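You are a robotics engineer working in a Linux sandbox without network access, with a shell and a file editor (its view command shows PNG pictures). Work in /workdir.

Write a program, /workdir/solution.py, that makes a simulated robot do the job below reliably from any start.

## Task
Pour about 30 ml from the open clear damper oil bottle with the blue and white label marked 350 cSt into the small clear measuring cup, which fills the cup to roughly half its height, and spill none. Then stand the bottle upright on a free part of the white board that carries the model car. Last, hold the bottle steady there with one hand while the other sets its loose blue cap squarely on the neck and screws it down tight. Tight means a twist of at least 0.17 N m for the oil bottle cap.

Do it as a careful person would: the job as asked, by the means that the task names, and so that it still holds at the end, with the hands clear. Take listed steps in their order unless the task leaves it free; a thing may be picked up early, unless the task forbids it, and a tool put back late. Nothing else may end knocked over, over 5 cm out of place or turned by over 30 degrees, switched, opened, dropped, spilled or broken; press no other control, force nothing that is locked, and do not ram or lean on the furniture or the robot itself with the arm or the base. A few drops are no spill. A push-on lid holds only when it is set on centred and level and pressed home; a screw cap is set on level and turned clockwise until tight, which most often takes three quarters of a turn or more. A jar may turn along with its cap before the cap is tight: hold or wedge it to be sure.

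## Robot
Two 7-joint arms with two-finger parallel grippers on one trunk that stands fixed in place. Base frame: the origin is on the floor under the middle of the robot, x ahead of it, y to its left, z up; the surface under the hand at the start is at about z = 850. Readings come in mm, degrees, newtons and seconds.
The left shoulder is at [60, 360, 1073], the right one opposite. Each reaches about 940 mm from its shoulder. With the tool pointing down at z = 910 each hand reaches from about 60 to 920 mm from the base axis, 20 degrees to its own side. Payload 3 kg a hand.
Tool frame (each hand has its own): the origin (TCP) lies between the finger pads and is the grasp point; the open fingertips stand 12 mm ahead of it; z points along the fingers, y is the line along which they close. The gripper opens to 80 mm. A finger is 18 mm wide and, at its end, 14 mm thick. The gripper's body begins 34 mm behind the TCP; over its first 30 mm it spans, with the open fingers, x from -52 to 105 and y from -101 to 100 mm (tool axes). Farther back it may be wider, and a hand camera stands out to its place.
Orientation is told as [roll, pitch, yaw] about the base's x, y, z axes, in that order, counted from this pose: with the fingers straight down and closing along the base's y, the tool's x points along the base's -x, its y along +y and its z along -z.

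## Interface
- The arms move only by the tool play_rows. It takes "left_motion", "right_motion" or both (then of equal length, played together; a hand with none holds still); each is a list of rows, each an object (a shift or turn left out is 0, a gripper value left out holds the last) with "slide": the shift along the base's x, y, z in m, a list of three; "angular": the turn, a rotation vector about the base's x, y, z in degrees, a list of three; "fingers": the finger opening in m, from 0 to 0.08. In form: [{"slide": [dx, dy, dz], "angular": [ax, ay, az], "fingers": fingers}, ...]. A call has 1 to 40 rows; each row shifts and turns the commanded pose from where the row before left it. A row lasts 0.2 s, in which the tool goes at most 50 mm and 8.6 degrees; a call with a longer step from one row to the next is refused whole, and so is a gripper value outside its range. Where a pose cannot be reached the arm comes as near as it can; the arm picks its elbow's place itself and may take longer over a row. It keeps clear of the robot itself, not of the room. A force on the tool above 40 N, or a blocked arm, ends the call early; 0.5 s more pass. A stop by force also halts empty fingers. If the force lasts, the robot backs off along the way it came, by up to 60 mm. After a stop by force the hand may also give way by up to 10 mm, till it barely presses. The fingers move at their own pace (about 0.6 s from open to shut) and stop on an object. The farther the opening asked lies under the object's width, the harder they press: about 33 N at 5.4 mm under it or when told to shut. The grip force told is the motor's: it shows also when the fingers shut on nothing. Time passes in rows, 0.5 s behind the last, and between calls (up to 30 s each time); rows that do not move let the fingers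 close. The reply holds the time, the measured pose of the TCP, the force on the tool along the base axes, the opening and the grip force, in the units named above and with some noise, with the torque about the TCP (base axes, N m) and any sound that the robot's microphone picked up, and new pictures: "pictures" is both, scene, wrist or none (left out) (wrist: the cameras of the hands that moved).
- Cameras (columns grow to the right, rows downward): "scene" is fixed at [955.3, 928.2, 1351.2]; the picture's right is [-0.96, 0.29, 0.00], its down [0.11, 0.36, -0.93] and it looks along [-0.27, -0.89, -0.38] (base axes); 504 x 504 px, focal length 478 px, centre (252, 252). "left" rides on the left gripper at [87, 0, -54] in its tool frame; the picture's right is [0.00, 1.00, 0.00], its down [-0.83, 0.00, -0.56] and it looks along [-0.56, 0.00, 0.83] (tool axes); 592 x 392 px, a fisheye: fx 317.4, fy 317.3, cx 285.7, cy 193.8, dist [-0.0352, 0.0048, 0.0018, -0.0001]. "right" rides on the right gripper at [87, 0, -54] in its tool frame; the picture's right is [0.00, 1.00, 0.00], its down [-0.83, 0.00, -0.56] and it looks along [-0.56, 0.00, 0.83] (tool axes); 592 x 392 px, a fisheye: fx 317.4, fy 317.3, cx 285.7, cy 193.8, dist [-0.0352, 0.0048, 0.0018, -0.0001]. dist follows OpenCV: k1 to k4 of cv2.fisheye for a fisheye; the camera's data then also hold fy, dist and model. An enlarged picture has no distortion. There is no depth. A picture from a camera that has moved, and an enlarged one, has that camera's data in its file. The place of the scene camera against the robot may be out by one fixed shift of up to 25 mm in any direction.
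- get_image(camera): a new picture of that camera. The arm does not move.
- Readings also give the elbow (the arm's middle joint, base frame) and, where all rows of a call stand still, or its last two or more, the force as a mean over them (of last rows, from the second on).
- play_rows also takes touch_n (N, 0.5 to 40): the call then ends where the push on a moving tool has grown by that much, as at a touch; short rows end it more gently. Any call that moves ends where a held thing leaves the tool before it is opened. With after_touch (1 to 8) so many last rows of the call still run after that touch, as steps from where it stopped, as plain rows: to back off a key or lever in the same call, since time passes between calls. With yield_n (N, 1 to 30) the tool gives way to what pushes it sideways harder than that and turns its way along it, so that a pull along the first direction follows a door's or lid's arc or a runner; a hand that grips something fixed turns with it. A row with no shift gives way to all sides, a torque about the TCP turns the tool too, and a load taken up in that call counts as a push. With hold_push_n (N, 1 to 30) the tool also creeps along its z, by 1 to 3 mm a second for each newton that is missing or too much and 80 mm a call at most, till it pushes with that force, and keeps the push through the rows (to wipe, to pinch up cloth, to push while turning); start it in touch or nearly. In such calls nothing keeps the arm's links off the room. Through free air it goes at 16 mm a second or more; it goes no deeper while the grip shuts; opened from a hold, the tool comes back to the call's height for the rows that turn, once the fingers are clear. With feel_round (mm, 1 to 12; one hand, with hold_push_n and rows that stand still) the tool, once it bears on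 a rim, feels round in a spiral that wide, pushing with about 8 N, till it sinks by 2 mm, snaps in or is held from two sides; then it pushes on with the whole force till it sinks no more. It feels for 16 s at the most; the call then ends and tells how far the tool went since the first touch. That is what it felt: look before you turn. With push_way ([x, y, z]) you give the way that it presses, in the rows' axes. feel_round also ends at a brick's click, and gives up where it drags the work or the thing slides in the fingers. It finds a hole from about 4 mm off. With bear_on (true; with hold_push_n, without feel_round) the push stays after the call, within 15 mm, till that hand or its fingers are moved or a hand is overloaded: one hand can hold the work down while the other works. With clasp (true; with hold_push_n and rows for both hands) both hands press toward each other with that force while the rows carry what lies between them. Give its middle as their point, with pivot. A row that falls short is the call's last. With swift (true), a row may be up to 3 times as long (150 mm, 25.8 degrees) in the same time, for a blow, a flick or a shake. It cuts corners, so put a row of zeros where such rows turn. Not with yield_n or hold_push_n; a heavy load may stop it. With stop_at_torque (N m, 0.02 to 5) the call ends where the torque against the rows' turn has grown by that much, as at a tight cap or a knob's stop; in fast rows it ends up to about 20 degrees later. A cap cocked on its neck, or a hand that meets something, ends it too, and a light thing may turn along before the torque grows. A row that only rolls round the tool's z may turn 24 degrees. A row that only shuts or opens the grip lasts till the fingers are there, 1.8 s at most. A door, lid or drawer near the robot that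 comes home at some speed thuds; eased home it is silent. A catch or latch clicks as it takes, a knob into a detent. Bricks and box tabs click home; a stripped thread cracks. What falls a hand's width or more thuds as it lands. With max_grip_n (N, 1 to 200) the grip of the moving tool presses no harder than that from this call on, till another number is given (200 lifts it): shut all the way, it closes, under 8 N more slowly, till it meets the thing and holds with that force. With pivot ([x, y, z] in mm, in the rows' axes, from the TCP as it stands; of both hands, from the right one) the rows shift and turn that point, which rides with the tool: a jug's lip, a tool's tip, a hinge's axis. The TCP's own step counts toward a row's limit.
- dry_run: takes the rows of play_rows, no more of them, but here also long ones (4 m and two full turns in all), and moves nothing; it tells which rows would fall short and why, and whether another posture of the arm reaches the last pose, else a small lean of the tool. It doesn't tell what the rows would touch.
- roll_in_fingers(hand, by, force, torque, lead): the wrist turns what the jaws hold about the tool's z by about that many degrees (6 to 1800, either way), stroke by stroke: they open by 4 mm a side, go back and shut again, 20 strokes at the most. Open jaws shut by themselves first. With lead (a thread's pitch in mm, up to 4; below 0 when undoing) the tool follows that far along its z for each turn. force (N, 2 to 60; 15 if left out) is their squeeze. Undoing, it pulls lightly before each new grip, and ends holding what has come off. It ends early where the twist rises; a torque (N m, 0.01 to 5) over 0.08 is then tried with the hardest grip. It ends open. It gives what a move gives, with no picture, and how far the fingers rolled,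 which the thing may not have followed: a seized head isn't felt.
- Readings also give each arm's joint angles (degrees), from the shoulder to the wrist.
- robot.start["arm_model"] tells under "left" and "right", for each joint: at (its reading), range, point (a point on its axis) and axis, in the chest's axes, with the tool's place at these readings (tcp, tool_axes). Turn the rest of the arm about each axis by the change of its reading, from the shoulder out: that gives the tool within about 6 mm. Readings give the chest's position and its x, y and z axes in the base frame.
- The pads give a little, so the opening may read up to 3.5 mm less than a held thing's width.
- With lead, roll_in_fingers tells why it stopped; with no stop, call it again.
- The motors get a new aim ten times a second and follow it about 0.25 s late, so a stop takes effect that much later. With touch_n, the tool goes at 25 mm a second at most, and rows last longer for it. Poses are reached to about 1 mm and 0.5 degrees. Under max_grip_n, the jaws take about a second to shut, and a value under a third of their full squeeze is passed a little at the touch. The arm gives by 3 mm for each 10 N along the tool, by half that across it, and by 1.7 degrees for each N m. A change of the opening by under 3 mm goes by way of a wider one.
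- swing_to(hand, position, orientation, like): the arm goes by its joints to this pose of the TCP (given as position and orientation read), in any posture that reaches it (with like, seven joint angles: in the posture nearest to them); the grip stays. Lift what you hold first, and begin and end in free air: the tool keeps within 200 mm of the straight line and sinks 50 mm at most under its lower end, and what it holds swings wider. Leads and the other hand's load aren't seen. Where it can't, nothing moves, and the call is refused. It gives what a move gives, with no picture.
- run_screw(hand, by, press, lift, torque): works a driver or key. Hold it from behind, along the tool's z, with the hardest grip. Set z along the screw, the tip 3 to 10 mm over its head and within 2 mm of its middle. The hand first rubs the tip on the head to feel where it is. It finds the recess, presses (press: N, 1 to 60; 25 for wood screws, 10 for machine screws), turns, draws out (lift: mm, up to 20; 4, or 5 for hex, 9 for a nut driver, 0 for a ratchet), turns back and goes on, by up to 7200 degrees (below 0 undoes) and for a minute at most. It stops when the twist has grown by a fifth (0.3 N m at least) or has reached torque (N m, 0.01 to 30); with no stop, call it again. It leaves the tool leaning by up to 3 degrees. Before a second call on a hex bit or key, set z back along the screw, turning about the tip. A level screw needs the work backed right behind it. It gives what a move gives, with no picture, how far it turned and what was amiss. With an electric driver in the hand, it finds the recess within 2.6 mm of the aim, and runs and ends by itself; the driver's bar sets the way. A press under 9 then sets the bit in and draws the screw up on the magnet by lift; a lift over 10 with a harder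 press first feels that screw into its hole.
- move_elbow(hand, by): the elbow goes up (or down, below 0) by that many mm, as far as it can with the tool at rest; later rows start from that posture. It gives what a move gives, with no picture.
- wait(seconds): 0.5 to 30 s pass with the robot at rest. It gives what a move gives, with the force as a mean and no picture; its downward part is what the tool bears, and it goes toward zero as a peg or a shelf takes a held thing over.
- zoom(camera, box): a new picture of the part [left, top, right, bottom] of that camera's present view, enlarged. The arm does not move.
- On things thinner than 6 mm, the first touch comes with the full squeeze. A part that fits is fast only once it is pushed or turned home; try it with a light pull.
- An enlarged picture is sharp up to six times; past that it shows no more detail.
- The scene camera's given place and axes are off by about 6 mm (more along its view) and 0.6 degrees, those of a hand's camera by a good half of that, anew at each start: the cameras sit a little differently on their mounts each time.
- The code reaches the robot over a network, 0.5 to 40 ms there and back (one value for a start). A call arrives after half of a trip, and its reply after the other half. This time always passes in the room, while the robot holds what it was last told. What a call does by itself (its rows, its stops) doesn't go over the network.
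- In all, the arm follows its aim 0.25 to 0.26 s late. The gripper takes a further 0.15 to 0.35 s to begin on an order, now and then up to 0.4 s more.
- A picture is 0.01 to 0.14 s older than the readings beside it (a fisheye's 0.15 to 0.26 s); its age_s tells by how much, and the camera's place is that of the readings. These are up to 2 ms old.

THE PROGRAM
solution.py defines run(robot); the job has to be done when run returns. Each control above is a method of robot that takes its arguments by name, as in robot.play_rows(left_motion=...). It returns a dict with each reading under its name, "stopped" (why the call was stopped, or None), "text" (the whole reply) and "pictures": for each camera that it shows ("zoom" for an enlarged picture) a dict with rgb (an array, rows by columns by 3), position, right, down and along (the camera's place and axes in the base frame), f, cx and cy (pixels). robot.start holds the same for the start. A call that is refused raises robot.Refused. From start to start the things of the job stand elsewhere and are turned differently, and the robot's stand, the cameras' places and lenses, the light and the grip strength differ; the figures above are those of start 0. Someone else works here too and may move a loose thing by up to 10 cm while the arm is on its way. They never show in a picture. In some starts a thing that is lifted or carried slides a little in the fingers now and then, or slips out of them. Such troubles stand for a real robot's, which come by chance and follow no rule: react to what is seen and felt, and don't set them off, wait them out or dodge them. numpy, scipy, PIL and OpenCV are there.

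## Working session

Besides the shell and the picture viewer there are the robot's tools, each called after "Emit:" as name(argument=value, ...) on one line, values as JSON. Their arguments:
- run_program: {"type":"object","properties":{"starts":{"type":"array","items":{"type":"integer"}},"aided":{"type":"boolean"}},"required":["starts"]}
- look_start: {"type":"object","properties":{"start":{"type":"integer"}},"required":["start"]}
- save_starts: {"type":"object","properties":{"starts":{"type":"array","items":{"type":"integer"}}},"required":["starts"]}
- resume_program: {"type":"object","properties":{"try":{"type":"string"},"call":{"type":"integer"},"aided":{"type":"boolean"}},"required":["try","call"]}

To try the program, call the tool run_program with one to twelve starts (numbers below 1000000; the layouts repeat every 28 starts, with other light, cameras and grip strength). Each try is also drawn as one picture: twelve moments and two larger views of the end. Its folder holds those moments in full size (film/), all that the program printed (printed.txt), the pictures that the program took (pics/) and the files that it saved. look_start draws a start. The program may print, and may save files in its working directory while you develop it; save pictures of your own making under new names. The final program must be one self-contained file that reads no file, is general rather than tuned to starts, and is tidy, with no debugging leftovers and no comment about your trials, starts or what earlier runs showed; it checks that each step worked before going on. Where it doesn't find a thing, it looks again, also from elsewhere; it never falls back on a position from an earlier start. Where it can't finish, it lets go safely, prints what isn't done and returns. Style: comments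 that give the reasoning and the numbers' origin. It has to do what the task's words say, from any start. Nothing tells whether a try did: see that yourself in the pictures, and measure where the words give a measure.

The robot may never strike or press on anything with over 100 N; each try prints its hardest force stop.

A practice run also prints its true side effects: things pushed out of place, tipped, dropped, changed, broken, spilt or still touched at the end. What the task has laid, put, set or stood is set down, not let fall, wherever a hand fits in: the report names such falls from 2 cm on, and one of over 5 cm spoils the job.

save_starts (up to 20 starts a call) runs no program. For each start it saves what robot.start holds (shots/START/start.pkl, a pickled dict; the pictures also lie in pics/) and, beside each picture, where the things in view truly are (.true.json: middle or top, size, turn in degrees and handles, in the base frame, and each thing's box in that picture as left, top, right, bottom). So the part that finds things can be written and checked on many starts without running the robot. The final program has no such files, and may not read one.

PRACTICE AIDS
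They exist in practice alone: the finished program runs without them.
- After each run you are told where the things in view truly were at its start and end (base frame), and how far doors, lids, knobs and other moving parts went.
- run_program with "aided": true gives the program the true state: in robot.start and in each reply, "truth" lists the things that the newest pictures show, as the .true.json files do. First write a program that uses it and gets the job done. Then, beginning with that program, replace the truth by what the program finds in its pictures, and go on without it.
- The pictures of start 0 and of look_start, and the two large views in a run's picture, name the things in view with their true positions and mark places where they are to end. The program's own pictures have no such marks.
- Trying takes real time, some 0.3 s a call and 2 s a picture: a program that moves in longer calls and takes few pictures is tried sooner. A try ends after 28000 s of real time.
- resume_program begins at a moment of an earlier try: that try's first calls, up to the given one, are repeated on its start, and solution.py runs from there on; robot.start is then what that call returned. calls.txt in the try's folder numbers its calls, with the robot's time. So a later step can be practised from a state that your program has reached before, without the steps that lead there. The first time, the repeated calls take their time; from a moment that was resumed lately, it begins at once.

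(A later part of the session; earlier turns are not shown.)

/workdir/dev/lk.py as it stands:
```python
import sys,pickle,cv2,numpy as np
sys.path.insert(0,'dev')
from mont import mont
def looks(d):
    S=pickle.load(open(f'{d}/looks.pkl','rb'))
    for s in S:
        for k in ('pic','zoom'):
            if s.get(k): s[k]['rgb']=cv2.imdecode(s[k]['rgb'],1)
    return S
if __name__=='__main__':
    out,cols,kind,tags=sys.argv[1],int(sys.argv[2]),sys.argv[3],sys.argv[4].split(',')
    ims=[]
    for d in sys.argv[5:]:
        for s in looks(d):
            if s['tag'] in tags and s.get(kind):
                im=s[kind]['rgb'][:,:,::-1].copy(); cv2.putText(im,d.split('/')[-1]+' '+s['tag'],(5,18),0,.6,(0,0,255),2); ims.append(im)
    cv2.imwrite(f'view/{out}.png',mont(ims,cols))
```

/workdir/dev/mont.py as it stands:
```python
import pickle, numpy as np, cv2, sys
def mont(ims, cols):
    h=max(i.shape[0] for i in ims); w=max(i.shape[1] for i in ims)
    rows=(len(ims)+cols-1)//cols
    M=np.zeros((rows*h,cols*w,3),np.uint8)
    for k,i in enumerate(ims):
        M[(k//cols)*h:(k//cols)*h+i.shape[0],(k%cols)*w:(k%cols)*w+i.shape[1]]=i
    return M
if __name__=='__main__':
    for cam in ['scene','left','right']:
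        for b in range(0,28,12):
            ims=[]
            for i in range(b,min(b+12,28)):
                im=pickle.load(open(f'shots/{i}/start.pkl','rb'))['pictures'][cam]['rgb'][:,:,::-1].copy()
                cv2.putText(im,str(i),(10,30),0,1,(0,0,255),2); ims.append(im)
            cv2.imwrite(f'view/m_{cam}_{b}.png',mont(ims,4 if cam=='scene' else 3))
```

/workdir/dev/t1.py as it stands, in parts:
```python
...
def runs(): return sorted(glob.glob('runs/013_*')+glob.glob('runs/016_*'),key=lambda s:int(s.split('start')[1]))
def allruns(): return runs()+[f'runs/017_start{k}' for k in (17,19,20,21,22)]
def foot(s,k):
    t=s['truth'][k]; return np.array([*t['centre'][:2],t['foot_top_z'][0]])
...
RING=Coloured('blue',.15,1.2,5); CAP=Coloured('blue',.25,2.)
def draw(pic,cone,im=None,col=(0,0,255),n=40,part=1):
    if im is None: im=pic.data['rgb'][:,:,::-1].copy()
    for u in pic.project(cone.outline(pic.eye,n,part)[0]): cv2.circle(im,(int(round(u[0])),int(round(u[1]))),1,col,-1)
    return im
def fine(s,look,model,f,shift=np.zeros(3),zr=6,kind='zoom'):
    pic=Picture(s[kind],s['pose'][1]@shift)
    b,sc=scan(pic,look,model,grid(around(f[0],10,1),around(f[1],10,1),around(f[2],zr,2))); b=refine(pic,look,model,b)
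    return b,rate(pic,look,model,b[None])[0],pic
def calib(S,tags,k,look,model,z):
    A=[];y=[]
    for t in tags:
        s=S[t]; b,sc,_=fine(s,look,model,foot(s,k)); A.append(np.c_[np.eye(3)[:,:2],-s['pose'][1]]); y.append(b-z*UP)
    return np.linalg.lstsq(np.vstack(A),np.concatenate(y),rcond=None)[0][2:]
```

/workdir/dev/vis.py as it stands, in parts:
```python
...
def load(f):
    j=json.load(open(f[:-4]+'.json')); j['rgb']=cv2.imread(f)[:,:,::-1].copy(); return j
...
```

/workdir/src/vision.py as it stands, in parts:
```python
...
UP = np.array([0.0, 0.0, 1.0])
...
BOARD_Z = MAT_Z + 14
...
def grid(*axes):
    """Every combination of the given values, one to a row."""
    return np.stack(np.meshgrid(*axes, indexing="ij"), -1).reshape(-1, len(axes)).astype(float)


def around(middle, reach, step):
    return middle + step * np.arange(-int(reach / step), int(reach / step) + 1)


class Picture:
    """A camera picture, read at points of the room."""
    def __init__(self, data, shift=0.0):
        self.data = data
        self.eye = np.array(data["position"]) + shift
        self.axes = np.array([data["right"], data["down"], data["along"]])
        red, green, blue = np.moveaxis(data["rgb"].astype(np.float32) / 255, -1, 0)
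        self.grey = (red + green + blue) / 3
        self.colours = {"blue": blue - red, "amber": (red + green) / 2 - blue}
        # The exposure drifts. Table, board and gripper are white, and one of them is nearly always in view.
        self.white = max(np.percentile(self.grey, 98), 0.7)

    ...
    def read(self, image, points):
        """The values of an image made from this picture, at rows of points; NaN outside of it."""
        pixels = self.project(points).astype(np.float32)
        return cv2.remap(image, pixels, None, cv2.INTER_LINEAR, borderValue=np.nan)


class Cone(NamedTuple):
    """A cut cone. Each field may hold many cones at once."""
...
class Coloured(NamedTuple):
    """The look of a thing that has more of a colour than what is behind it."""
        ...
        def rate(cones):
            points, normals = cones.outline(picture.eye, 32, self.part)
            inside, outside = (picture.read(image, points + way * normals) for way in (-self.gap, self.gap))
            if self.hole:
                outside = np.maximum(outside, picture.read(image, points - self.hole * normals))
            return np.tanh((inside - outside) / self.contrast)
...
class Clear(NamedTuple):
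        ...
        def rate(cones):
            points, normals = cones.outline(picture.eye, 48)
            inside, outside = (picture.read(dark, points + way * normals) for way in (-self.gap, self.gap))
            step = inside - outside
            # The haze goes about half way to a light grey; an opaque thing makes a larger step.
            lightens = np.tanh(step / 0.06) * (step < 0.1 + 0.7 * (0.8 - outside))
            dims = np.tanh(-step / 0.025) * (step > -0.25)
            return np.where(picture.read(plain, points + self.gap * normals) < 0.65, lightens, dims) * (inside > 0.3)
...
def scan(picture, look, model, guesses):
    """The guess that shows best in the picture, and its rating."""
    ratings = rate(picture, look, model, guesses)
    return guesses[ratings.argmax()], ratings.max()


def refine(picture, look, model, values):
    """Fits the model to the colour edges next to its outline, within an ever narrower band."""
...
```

View /workdir/view/a.png

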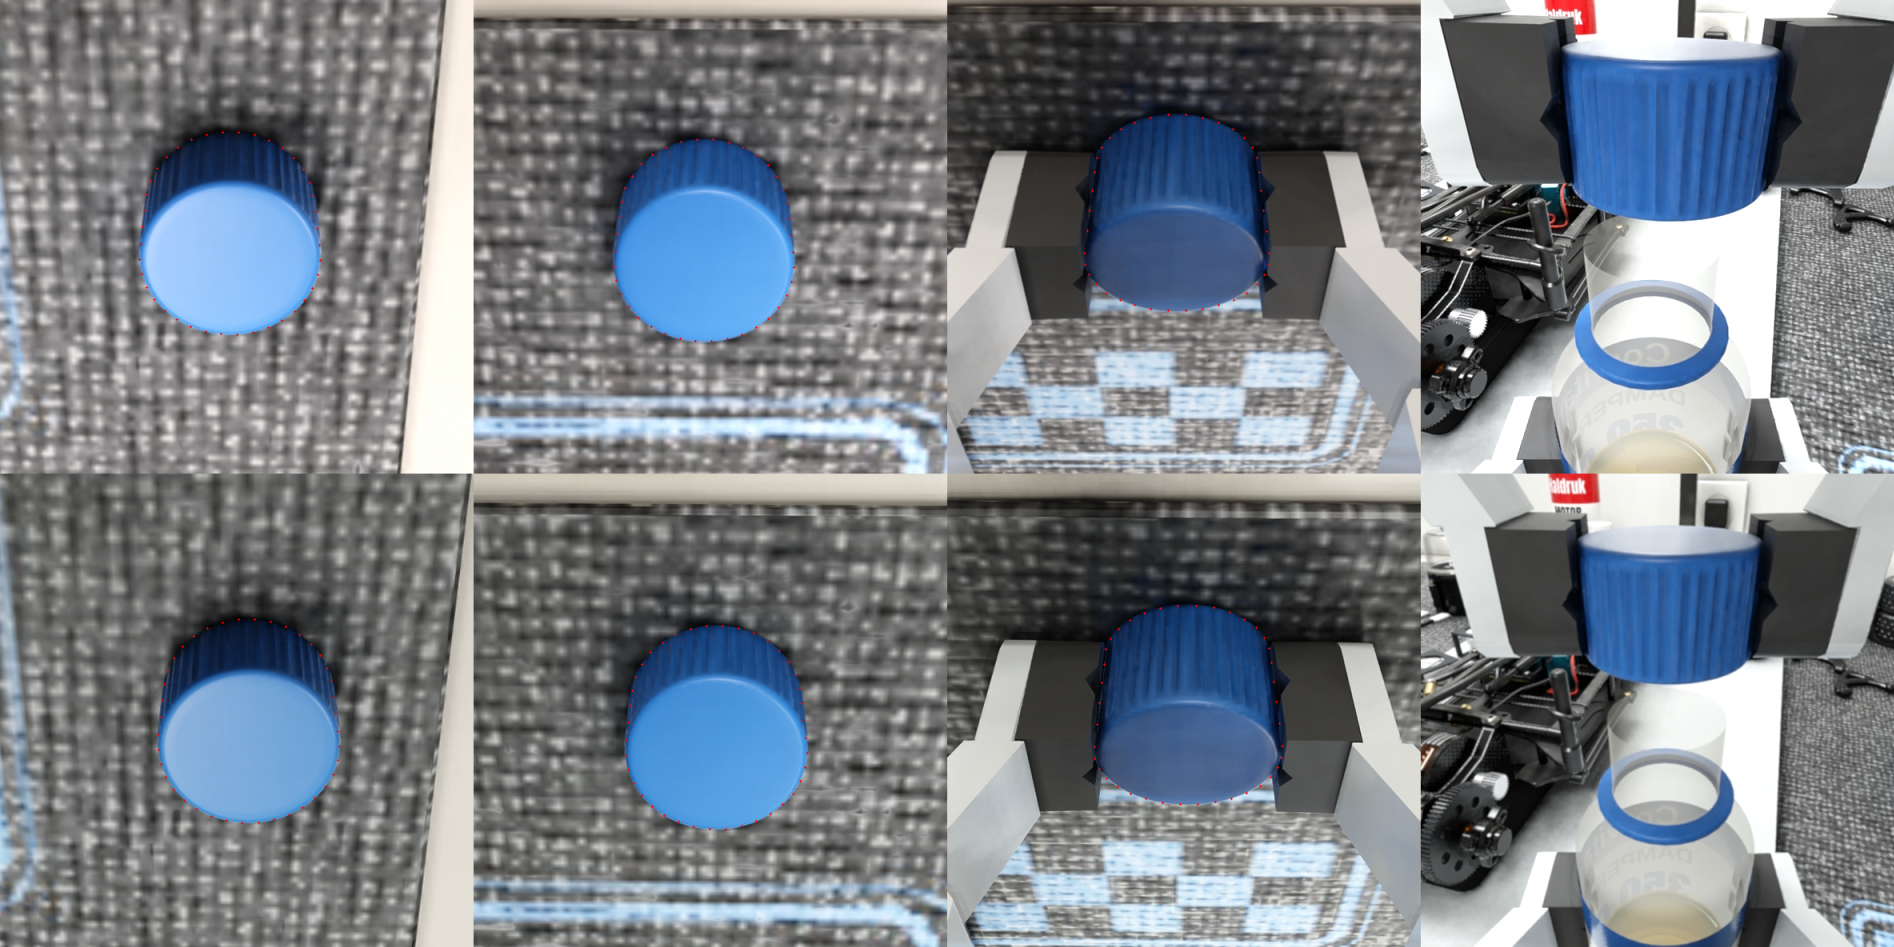

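```bash
cd /workdir; cat > dev/t6.py <<'EOF'
from t1 import *
import pickle
O=pickle.load(open('dev/offs.pkl','rb'))
A={d:{s['tag']:s for s in looks(d) if s['tag'] in('cap90','cap0','cap35','capgripped','hover')} for d in runs()}
np.set_printoptions(precision=2)
for r,h in [(12.8,15.5),(12.7,15.7),(12.6,15.7)]:
    cap=lambda p: Cone(p,UP,h,r,r); E=[]
    for d,S in A.items():
        o=calib(S,['cap90','cap0'],'cap',CAP,cap,853); e=list(o)
        for tag in ['cap35','capgripped']:
            b,sc,_=fine(S[tag],CAP,cap,foot(S[tag],'cap'),o); e+=list(b-foot(S[tag],'cap'))
        s=S['hover']; R=s['pose'][1]
        b,sc,_=fine(s,CAP._replace(part=0,gap=1.2),cap,foot(s,'cap'),O[d][0]); b2,sc2,_=fine(s,RING,ring,foot(s,'bottle'),O[d][0])
        e+=list(R.T@(b-foot(s,'cap')))+list(R.T@(b2-foot(s,'bottle')))+list(R.T@(b-foot(s,'cap')-b2+foot(s,'bottle')))+[sc]
        E.append(e)
    print(r,h,'\n',np.mean(E,0),'\n',np.std(E,0))
EOF
python dev/t6.py
cat > dev/t7.py <<'EOF'
from t1 import *
import pickle
O=pickle.load(open('dev/offs.pkl','rb')); ims=[]
inner=lambda z:15.6+7.6*z/58
def vol(L): a,b=inner(1.5),inner(L); return np.pi/3*(L-1.5)*(a*a+a*b+b*b)/1000
OIL=Coloured('amber',.08,1.2)
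for d in allruns():
    S={s['tag']:s for s in looks(d)}; t=f'{d[5:]:12}'
    for tag in ['tilt76','pour81','pour85','pour87','pour88.5','poured','after50']:
        if tag not in S: continue
        s=S[tag]; f=foot(s,'cup'); pic=Picture(s['zoom'],s['pose'][1]@O[d][0])
        oil=lambda v: Cone(v*[1,1,0]+(f[2]+1.5)*UP,UP,v[...,2]-1.5,inner(1.5),inner(v[...,2]))
        b,sc=scan(pic,OIL,oil,grid(around(f[0],4,1),around(f[1],4,1),np.arange(2,50,1)))
        b2=refine(pic,OIL,oil,b) if sc>.3 else b
        t+=f' | {sc:.2f} {b[2]:2.0f} {b2[2]:4.1f} {vol(b2[2]):4.1f}'
        if tag=='pour88.5': t+=f' {(b2-f)[:2]}'
        if d[-2:] in('t5','14','19') and tag in('pour81','pour85','pour88.5','poured'): ims.append(draw(pic,oil(b2)))
    print(t)
im=mont(ims,4); cv2.imwrite('view/a.png',cv2.resize(im,None,fx=.7,fy=.7,interpolation=cv2.INTER_AREA))
EOF
python dev/t7.py
```

```text
12.8 15.5 
 [ 0.96 -1.24 -1.46  0.55 -0.26  0.2   0.44 -0.44  0.33  0.3   0.21  2.12 -0.04  0.26  0.05  0.34 -0.05  2.07  0.86] 
 [3.1  1.21 3.73 0.49 0.54 0.6  0.58 0.48 0.41 0.86 0.96 1.05 0.35 0.89 0.78 0.65 0.59 0.92 0.03]
12.7 15.7 
 [ 0.49 -1.3  -0.82  0.76 -0.33 -0.31  0.92 -0.52 -0.45  0.51  0.22  1.63 -0.04  0.26  0.05  0.56 -0.04  1.58  0.86] 
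 [3.09 1.19 3.72 0.51 0.53 0.61 0.58 0.48 0.43 0.84 0.94 1.07 0.35 0.89 0.78 0.61 0.57 0.92 0.03]
12.6 15.7 
 [-0.11 -1.31  0.21  0.83 -0.35 -0.82  1.12 -0.54 -1.21  0.69  0.22  1.2  -0.04  0.26  0.05  0.73 -0.04  1.14  0.86] 
 [3.07 1.19 3.68 0.5  0.53 0.6  0.57 0.48 0.43 0.83 0.94 1.04 0.35 0.89 0.78 0.6  0.56 0.9  0.03]
013_start1   | 0.04 16 16.0 12.8 | 0.88  2  4.2  2.2 | 1.00 17 15.5 12.3 | 1.00 21 21.7 18.7 | 1.00 26 26.6 24.1 [-0.7  0.4] | 0.76 20 21.4 18.3
013_start2   | 0.04 28 28.0 25.7 | 0.96  6  5.5  3.2 | 1.00 16 15.7 12.5 | 1.00 22 22.6 19.6 | 1.00 27 26.6 24.1 [0.3 0. ] | 0.84 20 20.3 17.2
016_start3   | 0.03 17 17.0 13.8 | 0.91  4  3.8  1.8 | 0.75  9 10.1  7.2 | 0.96 20 19.2 16.1 | 0.83 20 21.4 18.4 [-0.7 -1.1] | 0.66 19 20.0 16.9
016_start4   | 0.13 37 37.0 36.8 | 0.90  3  3.5  1.6 | 0.99 16 16.1 12.9 | 0.99 23 23.9 21.0 | 1.00 27 27.4 24.9 [-0.3 -1.3] | 0.86 19 21.4 18.4
016_start5   | 0.04 32 32.0 30.5 | 0.16  2  2.0  0.4 | 1.00 15 15.1 11.9 | 0.85 16 16.8 13.6 | 0.87 19 20.7 17.5 [-0.8 -1.7] | 0.85 18 18.7 15.5
016_start6   | 0.03 16 16.0 12.8 | 0.97  6  4.6  2.5 | 1.00 16 16.2 13.0 | 1.00 23 22.5 19.5 | 1.00 26 26.5 24.0 [-0.1 -1.3] | 0.85 19 21.2 18.1
013_start7   | 0.03 17 17.0 13.8 | 0.48  2 -2.7 -3.2 | 0.97 16 16.2 12.9 | 1.00 22 22.5 19.5 | 0.98 26 27.0 24.5 [ 0.4 -1.9] | 0.80 19 21.0 17.9
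016_start8   | 0.04 28 28.0 25.7 | 0.13  2  2.0  0.4 | 1.00 16 16.8 13.5 | 0.99 22 22.3 19.3 | 1.00 26 26.4 23.8 [-1.1 -0.8] | 0.82 19 20.5 17.3
016_start9   | 0.05 48 48.0 52.3 | 0.30  2  2.6  0.9 | 1.00 16 16.6 13.4 | 1.00 23 22.8 19.8 | 0.99 27 27.5 25.1 [-0.  -1.5] | 0.81 20 21.6 18.6
016_start10  | 0.07 18 18.0 14.8 | 0.74  5  4.8  2.7 | 0.80 17 16.7 13.5 | 0.80 23 22.8 19.8 | 0.80 28 27.9 25.5 [-1.   0.7] | 0.86 21 22.4 19.4
016_start11  | 0.04 34 34.0 33.0 | 0.92  4  4.3  2.2 | 1.00 16 16.1 12.9 | 1.00 21 21.5 18.5 | 0.99 27 26.4 23.8 [-1.   0.3] | 0.74 18 18.4 15.2
016_start12  | 0.03 19 19.0 15.8 | 0.97  4  4.7  2.6 | 0.99 16 16.6 13.4 | 1.00 22 22.9 20.0 | 1.00 27 27.3 24.9 [-0.  -1.1] | 0.69 19 21.7 18.6
016_start13  | 0.04 32 32.0 30.5 | 0.96  6  5.8  3.5 | 1.00 16 16.3 13.1 | 1.00 22 22.7 19.7 | 0.99 26 27.0 24.5 [-0.5 -0. ] | 0.80 20 20.7 17.6
016_start14  | 0.04 17 17.0 13.8 | 0.99  5  5.5  3.2 | 1.00 16 16.4 13.2 | 0.98 23 22.3 19.3 | 0.96 25 26.2 23.6 [ 1.1 -0.3] | 0.87 20 19.0 15.8
016_start15  | 0.04 31 31.0 29.2 | 0.96  5  5.8  3.5 | 1.00 16 16.7 13.5 | 1.00 22 23.0 20.0 | 0.99 26 27.1 24.7 [-1.1 -1.1] | 0.82 19 21.2 18.2
013_start18  | 0.05 48 48.0 52.3 | 0.09  5  5.0  2.8 | 1.00 15 15.2 12.0 | 1.00 22 22.7 19.7 | 1.00 26 26.3 23.7 [-0.2 -1.9] | 0.88 19 20.1 16.9
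017_start17  | 0.07 48 48.0 52.3 | 0.93  3  3.9  1.9 | 0.98 15 17.5 14.3 | 0.96 18 19.5 16.3 | 0.92 24 24.7 21.9 [-3.3 -1.9] | 0.80 20 22.6 19.6 | 0.59 30 31.0 29.2
017_start19  | 0.04  8  8.0  5.4 | 0.91  3  3.6  1.7 | 1.00 16 16.4 13.2 | 1.00 21 22.0 18.9 | 0.99 27 27.2 24.7 [ 0.1 -0.1] | 0.76 13 13.3 10.2 | 0.56  3  2.2  0.5
017_start20  | 0.04 49 49.0 53.8 | 0.99  6  5.5  3.2 | 1.00 16 16.5 13.3 | 1.00 23 22.6 19.6 | 1.00 26 26.5 23.9 [-0.1  0. ] | 0.78 19 21.1 18.0 | 0.77 21 22.4 19.4
017_start21  | 0.05 44 44.0 46.4 | 0.96  4  4.7  2.6 | 1.00 16 16.7 13.4 | 1.00 22 22.9 20.0 | 1.00 25 26.6 24.1 [-0.2  0.1] | 0.82 19 21.1 18.0 | 0.72  4  2.9  1.1
017_start22  | 0.05 32 32.0 30.5 | 0.98  6  5.8  3.5 | 1.00 16 16.3 13.1 | 1.00 22 23.2 20.3 | 0.99 25 26.9 24.4 [-1.1 -0.6] | 0.82 20 21.3 18.2 | 0.77 14 13.7 10.5
```

View /workdir/view/a.png

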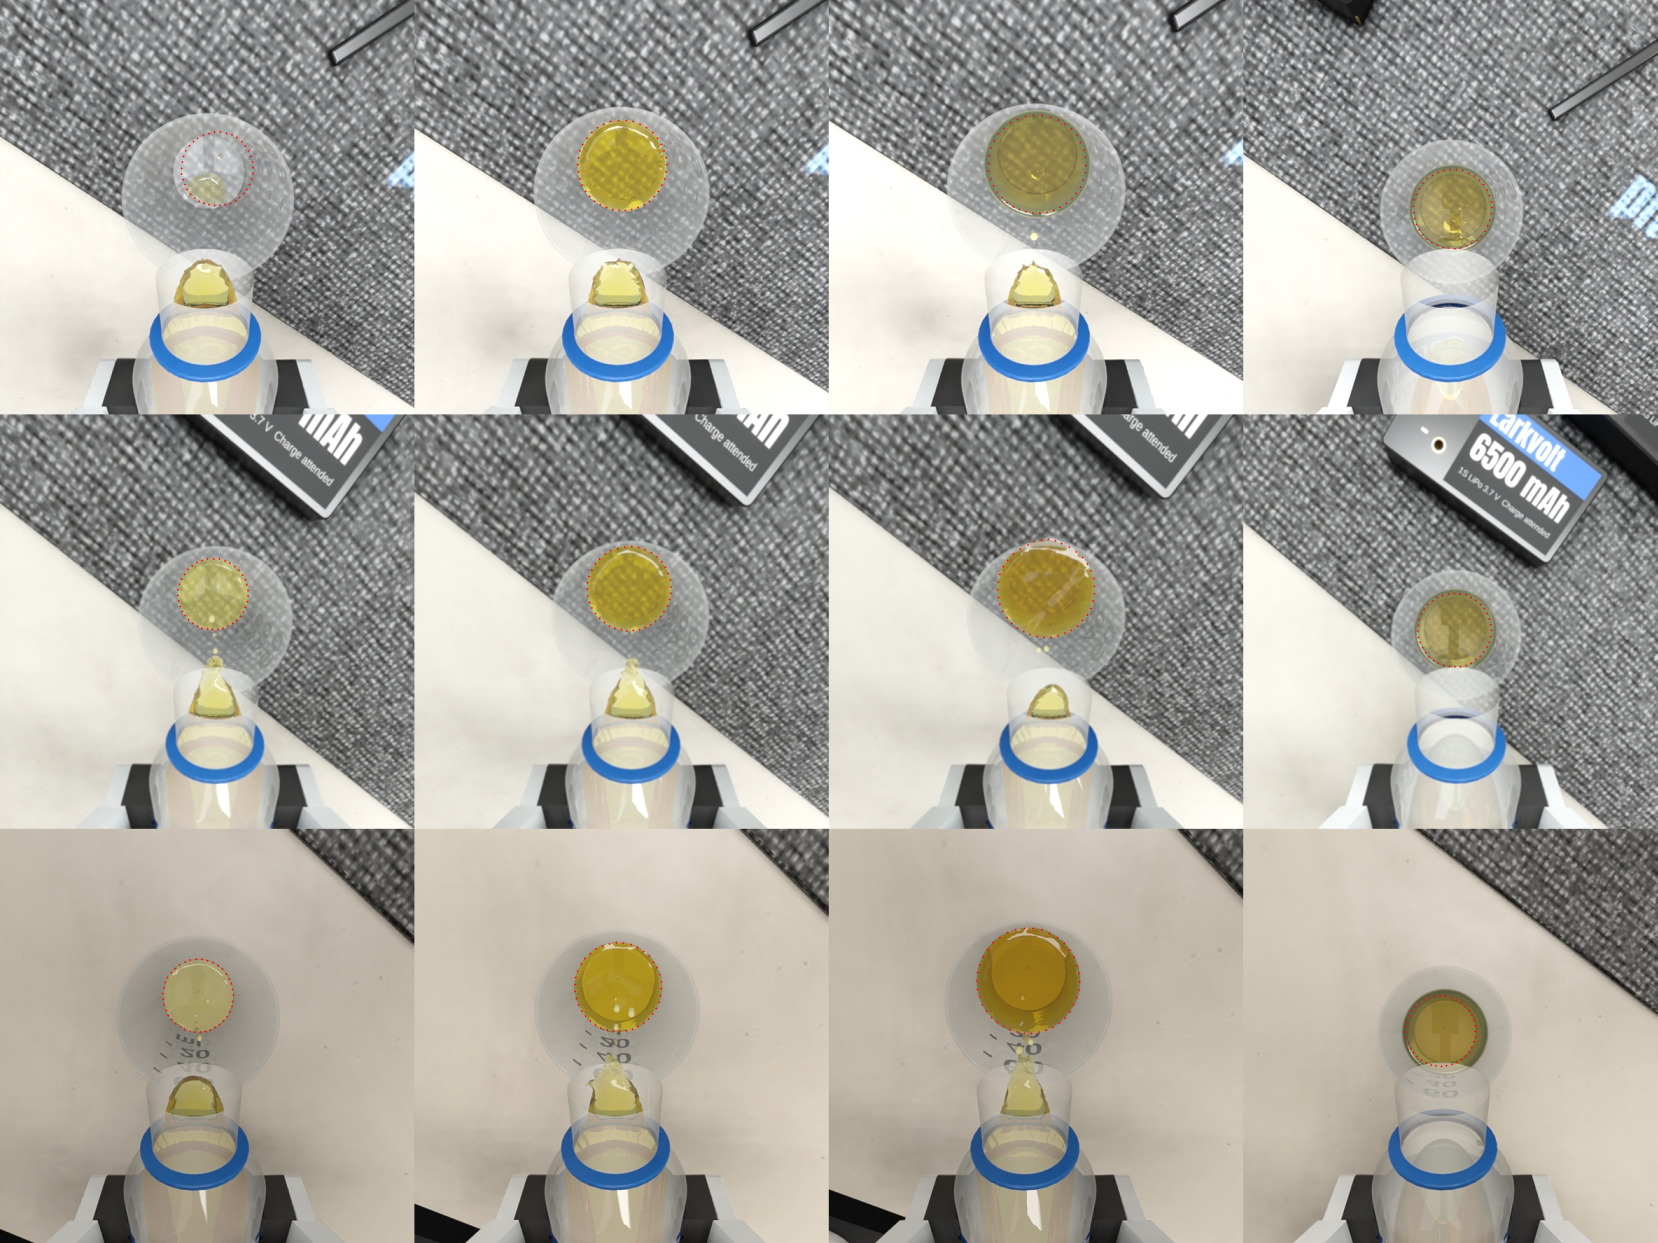

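```bash
cd /workdir; sed -i 's|"amber": (red + green) / 2 - blue}|"amber": np.minimum((green - blue) / (green + blue + 0.1), 0.14)}|' src/vision.py; sed -i "s/OIL=Coloured('amber',.08,1.2)/OIL=Coloured('amber',.05,1.2)/" dev/t7.py; sed -i "s/in('pour81','pour85','pour88.5','poured')/in('pour88.5','poured','after50')/; s/in('t5','14','19')/in('t5','17','19','21')/" dev/t7.py; python dev/t7.py; python dev/lk.py b 3 zoom side runs/017_start17 runs/017_start19 runs/017_start21
```

```text
013_start1   | 0.04 17 17.0 13.8 | 0.91  2  3.9  1.9 | 0.99 17 16.2 13.0 | 0.99 22 22.3 19.3 | 0.99 28 26.8 24.3 [-0.6  0.5] | 0.88 26 24.7 21.9
013_start2   | 0.03 49 49.0 53.8 | 0.97  6  5.3  3.1 | 0.99 16 16.5 13.3 | 0.99 23 23.1 20.1 | 0.99 28 27.1 24.6 [0.4 0.1] | 0.87 24 24.7 21.9
016_start3   | 0.05 49 49.0 53.8 | 0.96  4  3.3  1.4 | 0.93 16 16.8 13.6 | 0.97 24 23.8 20.9 | 0.95 25 27.5 25.1 [ 0.3 -0.6] | 0.82 25 27.3 24.9
016_start4   | 0.11 48 48.0 52.3 | 0.92  3  3.0  1.2 | 0.97 17 17.0 13.7 | 0.98 25 24.4 21.6 | 0.99 28 27.9 25.5 [-0.1 -1.2] | 0.90 25 25.7 23.0
016_start5   | 0.04 33 33.0 31.7 | 0.17  2  2.0  0.4 | 0.99 16 15.9 12.7 | 0.95 23 23.1 20.2 | 0.96 24 26.6 24.0 [ 0.2 -0.9] | 0.94 24 22.8 19.8
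016_start6   | 0.03 17 17.0 13.8 | 0.98  6  4.9  2.7 | 0.98 18 17.2 14.0 | 0.98 24 23.2 20.2 | 0.98 27 27.1 24.7 [-0.  -1.2] | 0.93 26 24.9 22.1
013_start7   | 0.06 49 49.0 53.8 | 0.58  2 -3.1 -3.5 | 0.97 18 16.9 13.7 | 0.99 23 23.0 20.0 | 0.98 27 27.3 24.9 [ 0.5 -1.9] | 0.92 24 24.7 21.9
016_start8   | 0.04 29 29.0 26.8 | 0.14  2  2.0  0.4 | 0.98 18 17.9 14.6 | 0.97 23 23.1 20.1 | 0.99 27 27.1 24.6 [-0.9 -0.7] | 0.87 24 24.6 21.8
016_start9   | 0.06 49 49.0 53.8 | 0.34  2  2.5  0.8 | 0.98 17 17.6 14.4 | 0.98 24 23.5 20.6 | 0.98 28 28.0 25.7 [ 0.1 -1.4] | 0.94 27 25.6 22.9
016_start10  | 0.09 17 17.0 13.8 | 0.78  6  4.5  2.4 | 0.83 17 17.0 13.8 | 0.79 23 23.0 20.0 | 0.78 29 28.0 25.7 [-1.   0.6] | 0.94 26 24.9 22.2
016_start11  | 0.05 37 37.0 36.8 | 0.93  5  4.1  2.1 | 0.97 17 17.1 13.9 | 0.98 22 22.4 19.4 | 0.97 27 27.2 24.7 [-0.8  0.4] | 0.86 27 27.9 25.6
016_start12  | 0.05 47 47.0 50.8 | 0.99  5  4.6  2.5 | 0.98 17 17.4 14.2 | 0.99 24 23.5 20.6 | 0.99 28 27.8 25.5 [ 0.1 -1.1] | 0.83 27 29.2 27.1
016_start13  | 0.04 32 32.0 30.5 | 0.96  6  6.1  3.8 | 0.98 18 17.2 13.9 | 0.99 23 23.5 20.6 | 0.98 28 27.7 25.4 [-0.4  0.1] | 0.91 26 24.8 22.1
016_start14  | 0.03 27 27.0 24.5 | 0.98  6  5.9  3.5 | 0.98 17 17.5 14.3 | 0.97 23 23.1 20.1 | 0.94 27 27.0 24.5 [ 1.2 -0.1] | 0.93 25 24.5 21.7
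016_start15  | 0.04 31 31.0 29.2 | 0.97  7  6.2  3.8 | 0.98 17 17.9 14.6 | 0.98 24 23.8 21.0 | 0.98 28 27.9 25.5 [-0.9 -1. ] | 0.93 27 24.9 22.1
013_start18  | 0.06 48 48.0 52.3 | 0.09  4  4.0  2.0 | 0.98 17 16.1 12.9 | 0.99 23 23.3 20.4 | 0.99 27 26.8 24.3 [-0.  -1.8] | 0.91 24 24.0 21.2
017_start17  | 0.05 43 43.0 45.0 | 0.88  4  4.2  2.2 | 0.95 19 18.6 15.4 | 0.87 26 26.5 24.0 | 0.88 30 31.4 29.7 [-1.7 -1.1] | 0.88 30 30.4 28.5 | 0.72 30 30.4 28.5
017_start19  | 0.03 36 36.0 35.5 | 0.93  4  4.4  2.3 | 0.96 17 17.6 14.4 | 0.97 23 23.0 20.0 | 0.96 28 28.0 25.7 [0.3 0. ] | 0.84 28 28.8 26.6 | 0.78 28 28.7 26.5
017_start20  | 0.03 23 23.0 20.0 | 0.97  6  5.6  3.3 | 0.98 17 17.4 14.1 | 0.98 24 23.2 20.3 | 0.98 27 27.2 24.7 [0.  0.2] | 0.79 25 24.9 22.1 | 0.74 29 28.9 26.7
017_start21  | 0.05 43 43.0 45.0 | 0.96  5  4.7  2.6 | 0.98 17 17.6 14.4 | 0.98 24 23.8 20.9 | 0.97 28 27.4 24.9 [0.  0.2] | 0.92 26 25.2 22.5 | 0.79 27 28.5 26.3
017_start22  | 0.05 32 32.0 30.5 | 0.98  6  6.1  3.8 | 0.98 18 17.3 14.1 | 0.98 23 23.8 20.9 | 0.97 27 27.7 25.3 [-0.8 -0.5] | 0.85 25 25.4 22.6 | 0.76 16 16.0 12.8
```

View /workdir/view/a.png

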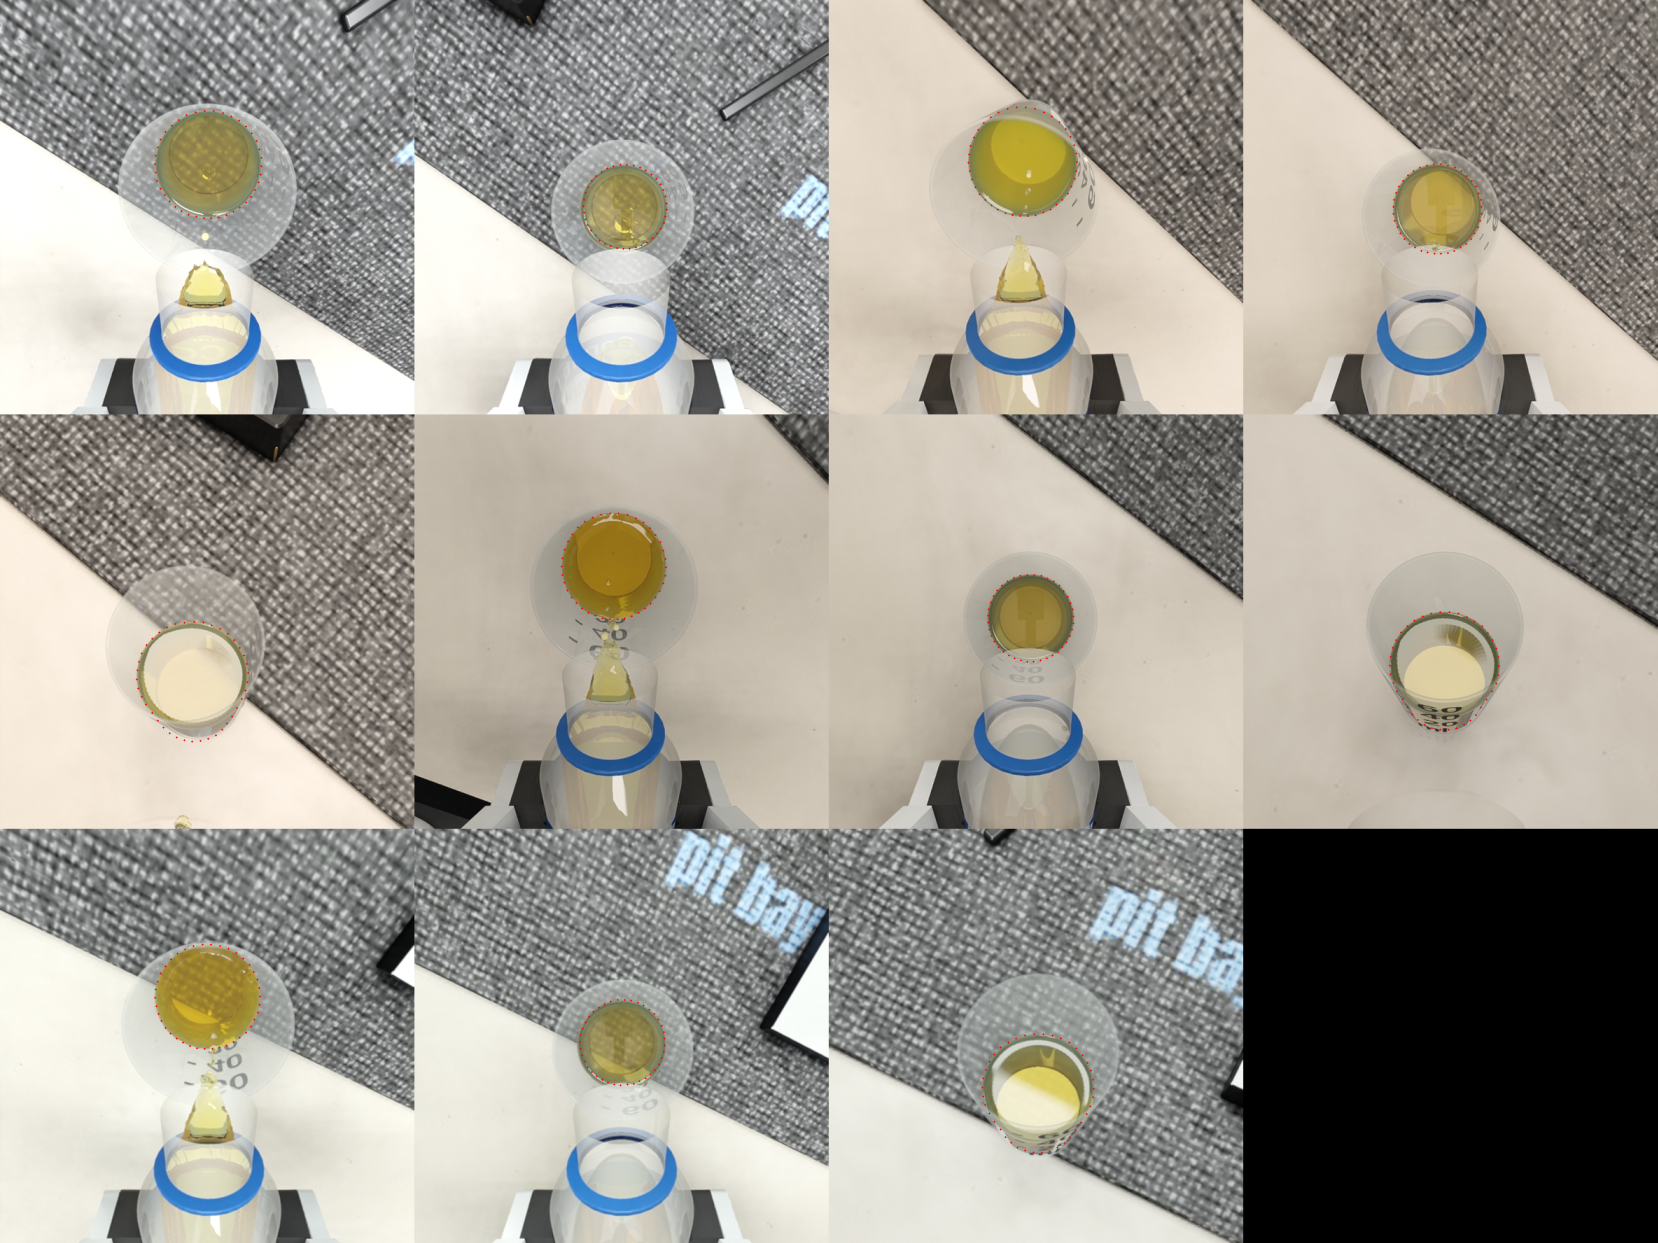

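View /workdir/view/b.png

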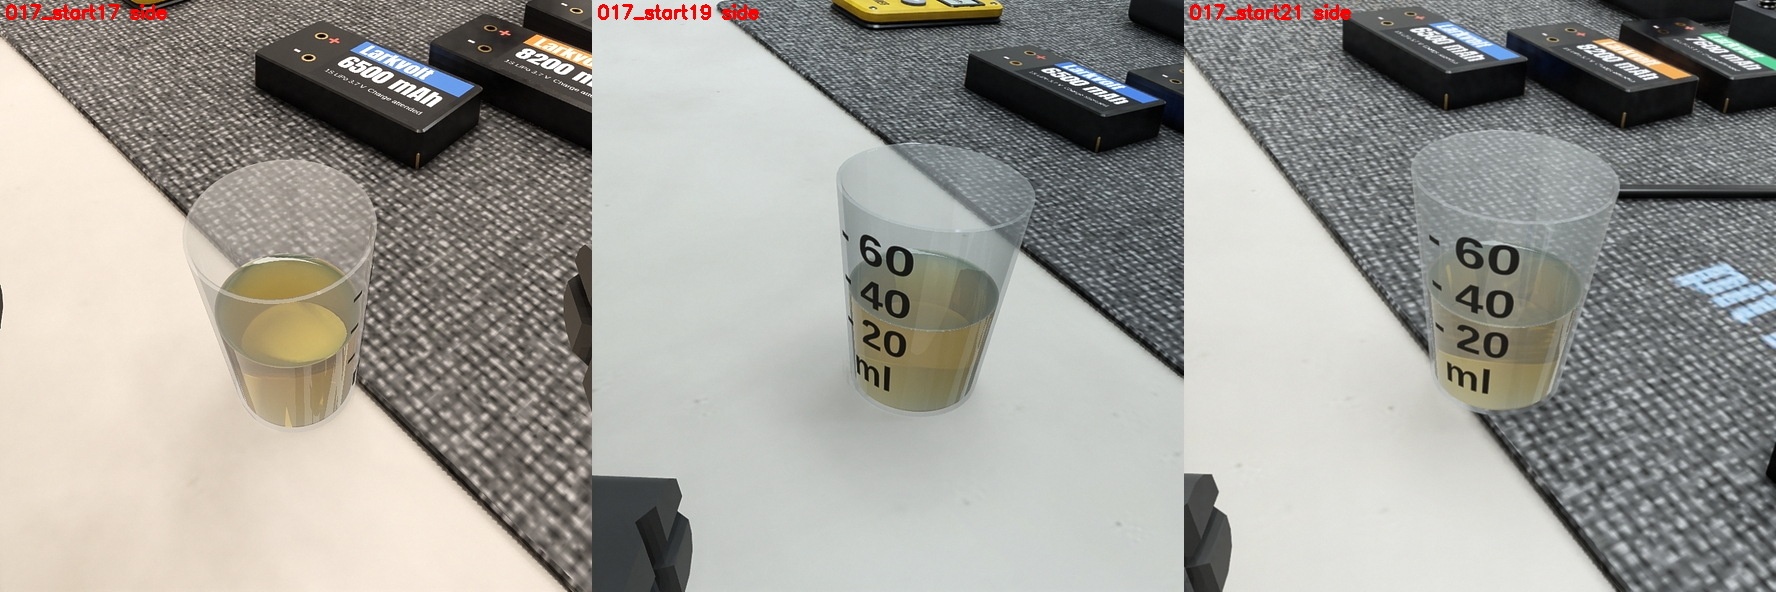

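```bash
cd /workdir; cat > dev/t8.py <<'EOF'
from t1 import *
import pickle
O=pickle.load(open('dev/offs.pkl','rb'))
def held(s,o,kind,look,shape,ax,G):
    p,R=s['pose']; pic=Picture(s[kind],R@o)
    def model(v):
        t=np.radians(v[...,3:]); return Cone(p+v[...,:3]@R.T,(np.cos(t)*ax+np.sin(t)*np.cross([0,1,0],ax))@R.T,*shape)
    b,sc=scan(pic,look,model,G); b=refine(pic,look,model,b); return b,rate(pic,look,model,b[None])[0],model(b)
E={};
for d in runs():
    S={s['tag']:s for s in looks(d)}; t=f'{d[5:]:12}'
    for tag,kind in [('gripped','zoom'),('gripped','pic'),('lift25','pic'),('tilt50','pic'),('tilt76','pic'),('tilt76','zoom'),('pour87','zoom'),('upright','pic'),('near','pic')]:
        s=S[tag]; b,sc,c=held(s,O[d][0],kind,RING,(1.3,12.8,12.8),np.array([1.,0,0]),grid(np.arange(0,46,1.),[-2,0,2],around(0,8,1),[0]))
        e=s['pose'][1].T@(c.foot-38.8*c.axis-s['truth']['bottle']['centre']); te=np.degrees(np.arccos(c.axis[2]))-s['truth']['bottle']['tilt']
        E.setdefault((tag,kind),[]).append([*e,te,b[3],sc])
    for tag,kind in [('capgripped','zoom'),('capgripped','pic'),('caplifted','pic'),('capparked','pic')]:
        s=S[tag]; b,sc,c=held(s,O[d][1]+[-2,0,1.5],kind,CAP._replace(gap=1.5,contrast=.15),(15.6,12.8,12.8),np.array([0,0,-1.]),grid(around(0,6,1),[-2,0,2],around(14,8,1),[0]))
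        e=s['pose'][1].T@(c.foot+8*c.axis-s['truth']['cap']['centre']); te=np.degrees(np.arccos(min(1,c.axis[2])))-s['truth']['cap']['tilt']
        E.setdefault((tag,kind),[]).append([*e,te,b[3],sc])
np.set_printoptions(precision=2)
for k,v in E.items(): v=np.array(v); print(k,v.mean(0),v.std(0),'min sc %.2f'%v[:,5].min(),'max',np.abs(v[:,:4]).max(0))
print(np.array(E['upright','pic'])[:,4]); print(np.array(E['gripped','zoom'])[:,4]); print(np.array(E['capgripped','zoom'])[:,4]);print(np.array(E['capparked','pic'])[:,4])
EOF
python dev/t8.py
cat > dev/t9.py <<'EOF'
from t1 import *
def spot(pic):
    xs,ys=np.arange(450,1000,2.),np.arange(-500,500,2.)
    P=grid(xs,ys,[BOARD_Z]).reshape(len(xs),len(ys),3)
    g=pic.read(pic.grey,P)/pic.white
    white=cv2.morphologyEx((g>.72).astype(np.uint8),cv2.MORPH_OPEN,np.ones((5,5)))
    n,lab,st,_=cv2.connectedComponentsWithStats(white); out=[]
    for k in range(1,n):
        m=(lab==k)
        if m.sum()*4<5000: continue
        r=cv2.minAreaRect(P[m][:,:2].astype(np.float32)); D=2*cv2.distanceTransform(np.pad(m,1).astype(np.uint8),cv2.DIST_L2,5)[1:-1,1:-1]
        F=P[D>=31]; out.append((np.round(r[1]),m.sum()*4,F[(F[:,0]+F[:,1]).argmin()] if len(F) else 0*UP))
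    return out,np.nan_to_num(g),white
ims=[]
for d in runs():
    for s in looks(d):
        if s['tag'] in('survey3',):
            o,g,w=spot(Picture(s['pic'])); c=np.array(s['truth']['board']['centre'])-[209.5,147.5,0]
            print(d[5:],[(a,b,(p-c)[:2]) for a,b,p in o]); ims.append(np.dstack([g*200,g*200,w*255]).clip(0,255).astype(np.uint8)[::-1,::-1])
cv2.imwrite('view/a.png',mont(ims[:9],3))
EOF
python dev/t9.py
```

```text
('gripped', 'zoom') [ 0.11  0.19 -0.02  0.24 -0.14  0.93] [0.37 0.82 0.73 0.1  0.19 0.05] min sc 0.75 max [0.74 1.86 1.13 0.43]
('gripped', 'pic') [ 0.11  0.05  0.12  0.4  -0.3   0.93] [0.4  0.82 0.73 0.21 0.32 0.05] min sc 0.77 max [0.74 1.7  1.33 0.74]
('lift25', 'pic') [ 1.67  0.03  0.07  0.23 -0.25  0.93] [6.08 0.76 0.71 0.44 0.3  0.04] min sc 0.79 max [25.17  1.56  1.65  1.33]
('tilt50', 'pic') [-0.47  0.23 -1.07  0.32 -0.39  0.87] [0.51 0.67 0.73 0.28 0.37 0.03] min sc 0.83 max [1.39 1.23 2.36 0.82]
('tilt76', 'pic') [-1.01  0.34 -1.15  0.08  0.14  0.77] [0.61 0.75 0.23 0.33 1.02 0.03] min sc 0.70 max [1.99 1.83 1.54 0.61]
('tilt76', 'zoom') [-1.03  0.45 -1.41  0.28 -0.06  0.77] [0.63 0.75 0.27 0.33 0.98 0.04] min sc 0.70 max [2.1  1.94 1.84 0.72]
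('pour87', 'zoom') [-1.43  0.45 -1.67  0.5  -0.36  0.6 ] [0.68 0.82 0.4  0.34 0.94 0.05] min sc 0.54 max [2.36 1.49 2.52 1.09]
('upright', 'pic') [ 0.28  0.13 -0.02  0.01  0.13  0.95] [0.44 0.88 0.7  0.72 1.27 0.02] min sc 0.91 max [1.13 1.61 1.33 1.61]
('near', 'pic') [ 0.22  0.07 -0.19  0.18 -0.09  0.92] [0.47 0.94 0.74 0.7  1.19 0.02] min sc 0.89 max [1.09 1.71 1.67 1.52]
('capgripped', 'zoom') [-1.48 -0.36 -0.63  0.52 -0.16  0.88] [0.81 0.47 0.56 0.62 0.84 0.02] min sc 0.84 max [2.65 1.2  2.08 1.84]
('capgripped', 'pic') [-0.95 -0.39 -0.87  1.28 -0.49  0.76] [0.73 0.52 0.5  1.64 2.12 0.04] min sc 0.68 max [2.29 1.29 1.85 5.6 ]
('caplifted', 'pic') [-1.73 -0.23 -0.47  0.87 -0.98  0.87] [0.39 0.66 0.34 0.5  0.42 0.03] min sc 0.80 max [2.33 1.42 1.19 1.84]
('capparked', 'pic') [-1.86  0.01 -0.43  1.38 -1.42  0.82] [0.71 0.62 0.35 0.58 0.5  0.02] min sc 0.78 max [3.6  1.27 1.   2.4 ]
[ 0.05 -0.14  0.37  3.2  -0.74 -1.23 -0.43 -0.19  0.9  -1.27  3.2  -0.37 -0.42 -0.47 -0.22 -0.11]
[ 0.18 -0.17  0.2  -0.   -0.27 -0.44 -0.38 -0.11  0.1  -0.3  -0.16 -0.34 -0.05 -0.39 -0.06 -0.06]
[-0.47 -1.94  0.08  0.33 -0.92  0.87  0.18  0.59  1.65 -0.79  0.61 -0.13 -0.67 -1.04 -0.36 -0.56]
[-1.22 -2.4  -0.94 -1.07 -1.81 -0.74 -1.83 -1.06 -1.78 -2.02 -2.09 -1.39 -0.79 -1.02 -0.95 -1.57]
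013_start1 [(array([874., 196.]), np.int64(143224), array([-216.5, -372.5])), (array([292., 296.]), np.int64(43644), array([37.5, 27.5]))]
013_start2 [(array([852., 142.]), np.int64(104552), array([-168.5, -422.5])), (array([292., 350.]), np.int64(45140), array([31.5, 31.5])), (array([216.,  51.]), np.int64(5612), array([-648.5,   47.5]))]
016_start3 [(array([850., 140.]), np.int64(106088), array([-168.5, -372.5])), (array([304., 350.]), np.int64(48304), array([31.5, 31.5]))]
016_start4 [(array([812., 148.]), np.int64(108316), array([-168.5, -422.5])), (array([155.,  64.]), np.int64(6180), array([-648.5,   47.5])), (array([312., 346.]), np.int64(44804), array([37.5, 31.5]))]
016_start5 [(array([894., 186.]), np.int64(112288), array([-168.5, -372.5])), (array([316., 350.]), np.int64(49000), array([31.5, 29.5])), (array([194.,  78.]), np.int64(6464), array([-648.5,   97.5]))]
016_start6 [(array([826.,  98.]), np.int64(64132), array([ -98.5, -342.5])), (array([290., 396.]), np.int64(44488), array([35.5, 33.5])), (array([159., 103.]), np.int64(6260), array([-598.5,   47.5]))]
013_start7 [(array([942., 214.]), np.int64(114696), array([-168.5, -322.5])), (array([348., 324.]), np.int64(50940), array([33.5, 33.5]))]
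016_start8 [(array([146., 854.]), np.int64(103212), array([-140.5, -372.5])), (array([304., 349.]), np.int64(47836), array([31.5, 31.5]))]
016_start9 [(array([948., 223.]), np.int64(115360), array([-168.5, -422.5])), (array([316., 346.]), np.int64(47356), array([33.5, 33.5]))]
016_start10 [(array([144., 854.]), np.int64(108824), array([-154.5, -422.5])), (array([300., 346.]), np.int64(47228), array([35.5, 33.5]))]
016_start11 [(array([846., 138.]), np.int64(99992), array([-168.5, -422.5])), (array([298., 354.]), np.int64(47340), array([29.5, 33.5]))]
016_start12 [(array([1053.,  335.]), np.int64(158432), array([-218.5, -372.5])), (array([300., 316.]), np.int64(45796), array([31.5, 31.5]))]
016_start13 [(array([854., 146.]), np.int64(108312), array([-168.5, -372.5])), (array([296., 348.]), np.int64(46512), array([33.5, 29.5]))]
016_start14 [(array([ 98., 824.]), np.int64(73724), array([-118.5, -322.5])), (array([306., 396.]), np.int64(53036), array([35.5, 31.5]))]
016_start15 [(array([864., 188.]), np.int64(140108), array([-218.5, -422.5])), (array([179.,  76.]), np.int64(8648), array([-698.5,   47.5])), (array([286., 304.]), np.int64(41992), array([29.5, 31.5])), (array([250.,  44.]), np.int64(6376), array([-698.5,   47.5]))]
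013_start18 [(array([700.,  94.]), np.int64(59164), array([-118.5, -422.5])), (array([110.,  92.]), np.int64(6216), array([-598.5,   47.5])), (array([296., 346.]), np.int64(43192), array([31.5, 33.5])), (array([200., 100.]), np.int64(8188), array([-598.5,   47.5]))]
```

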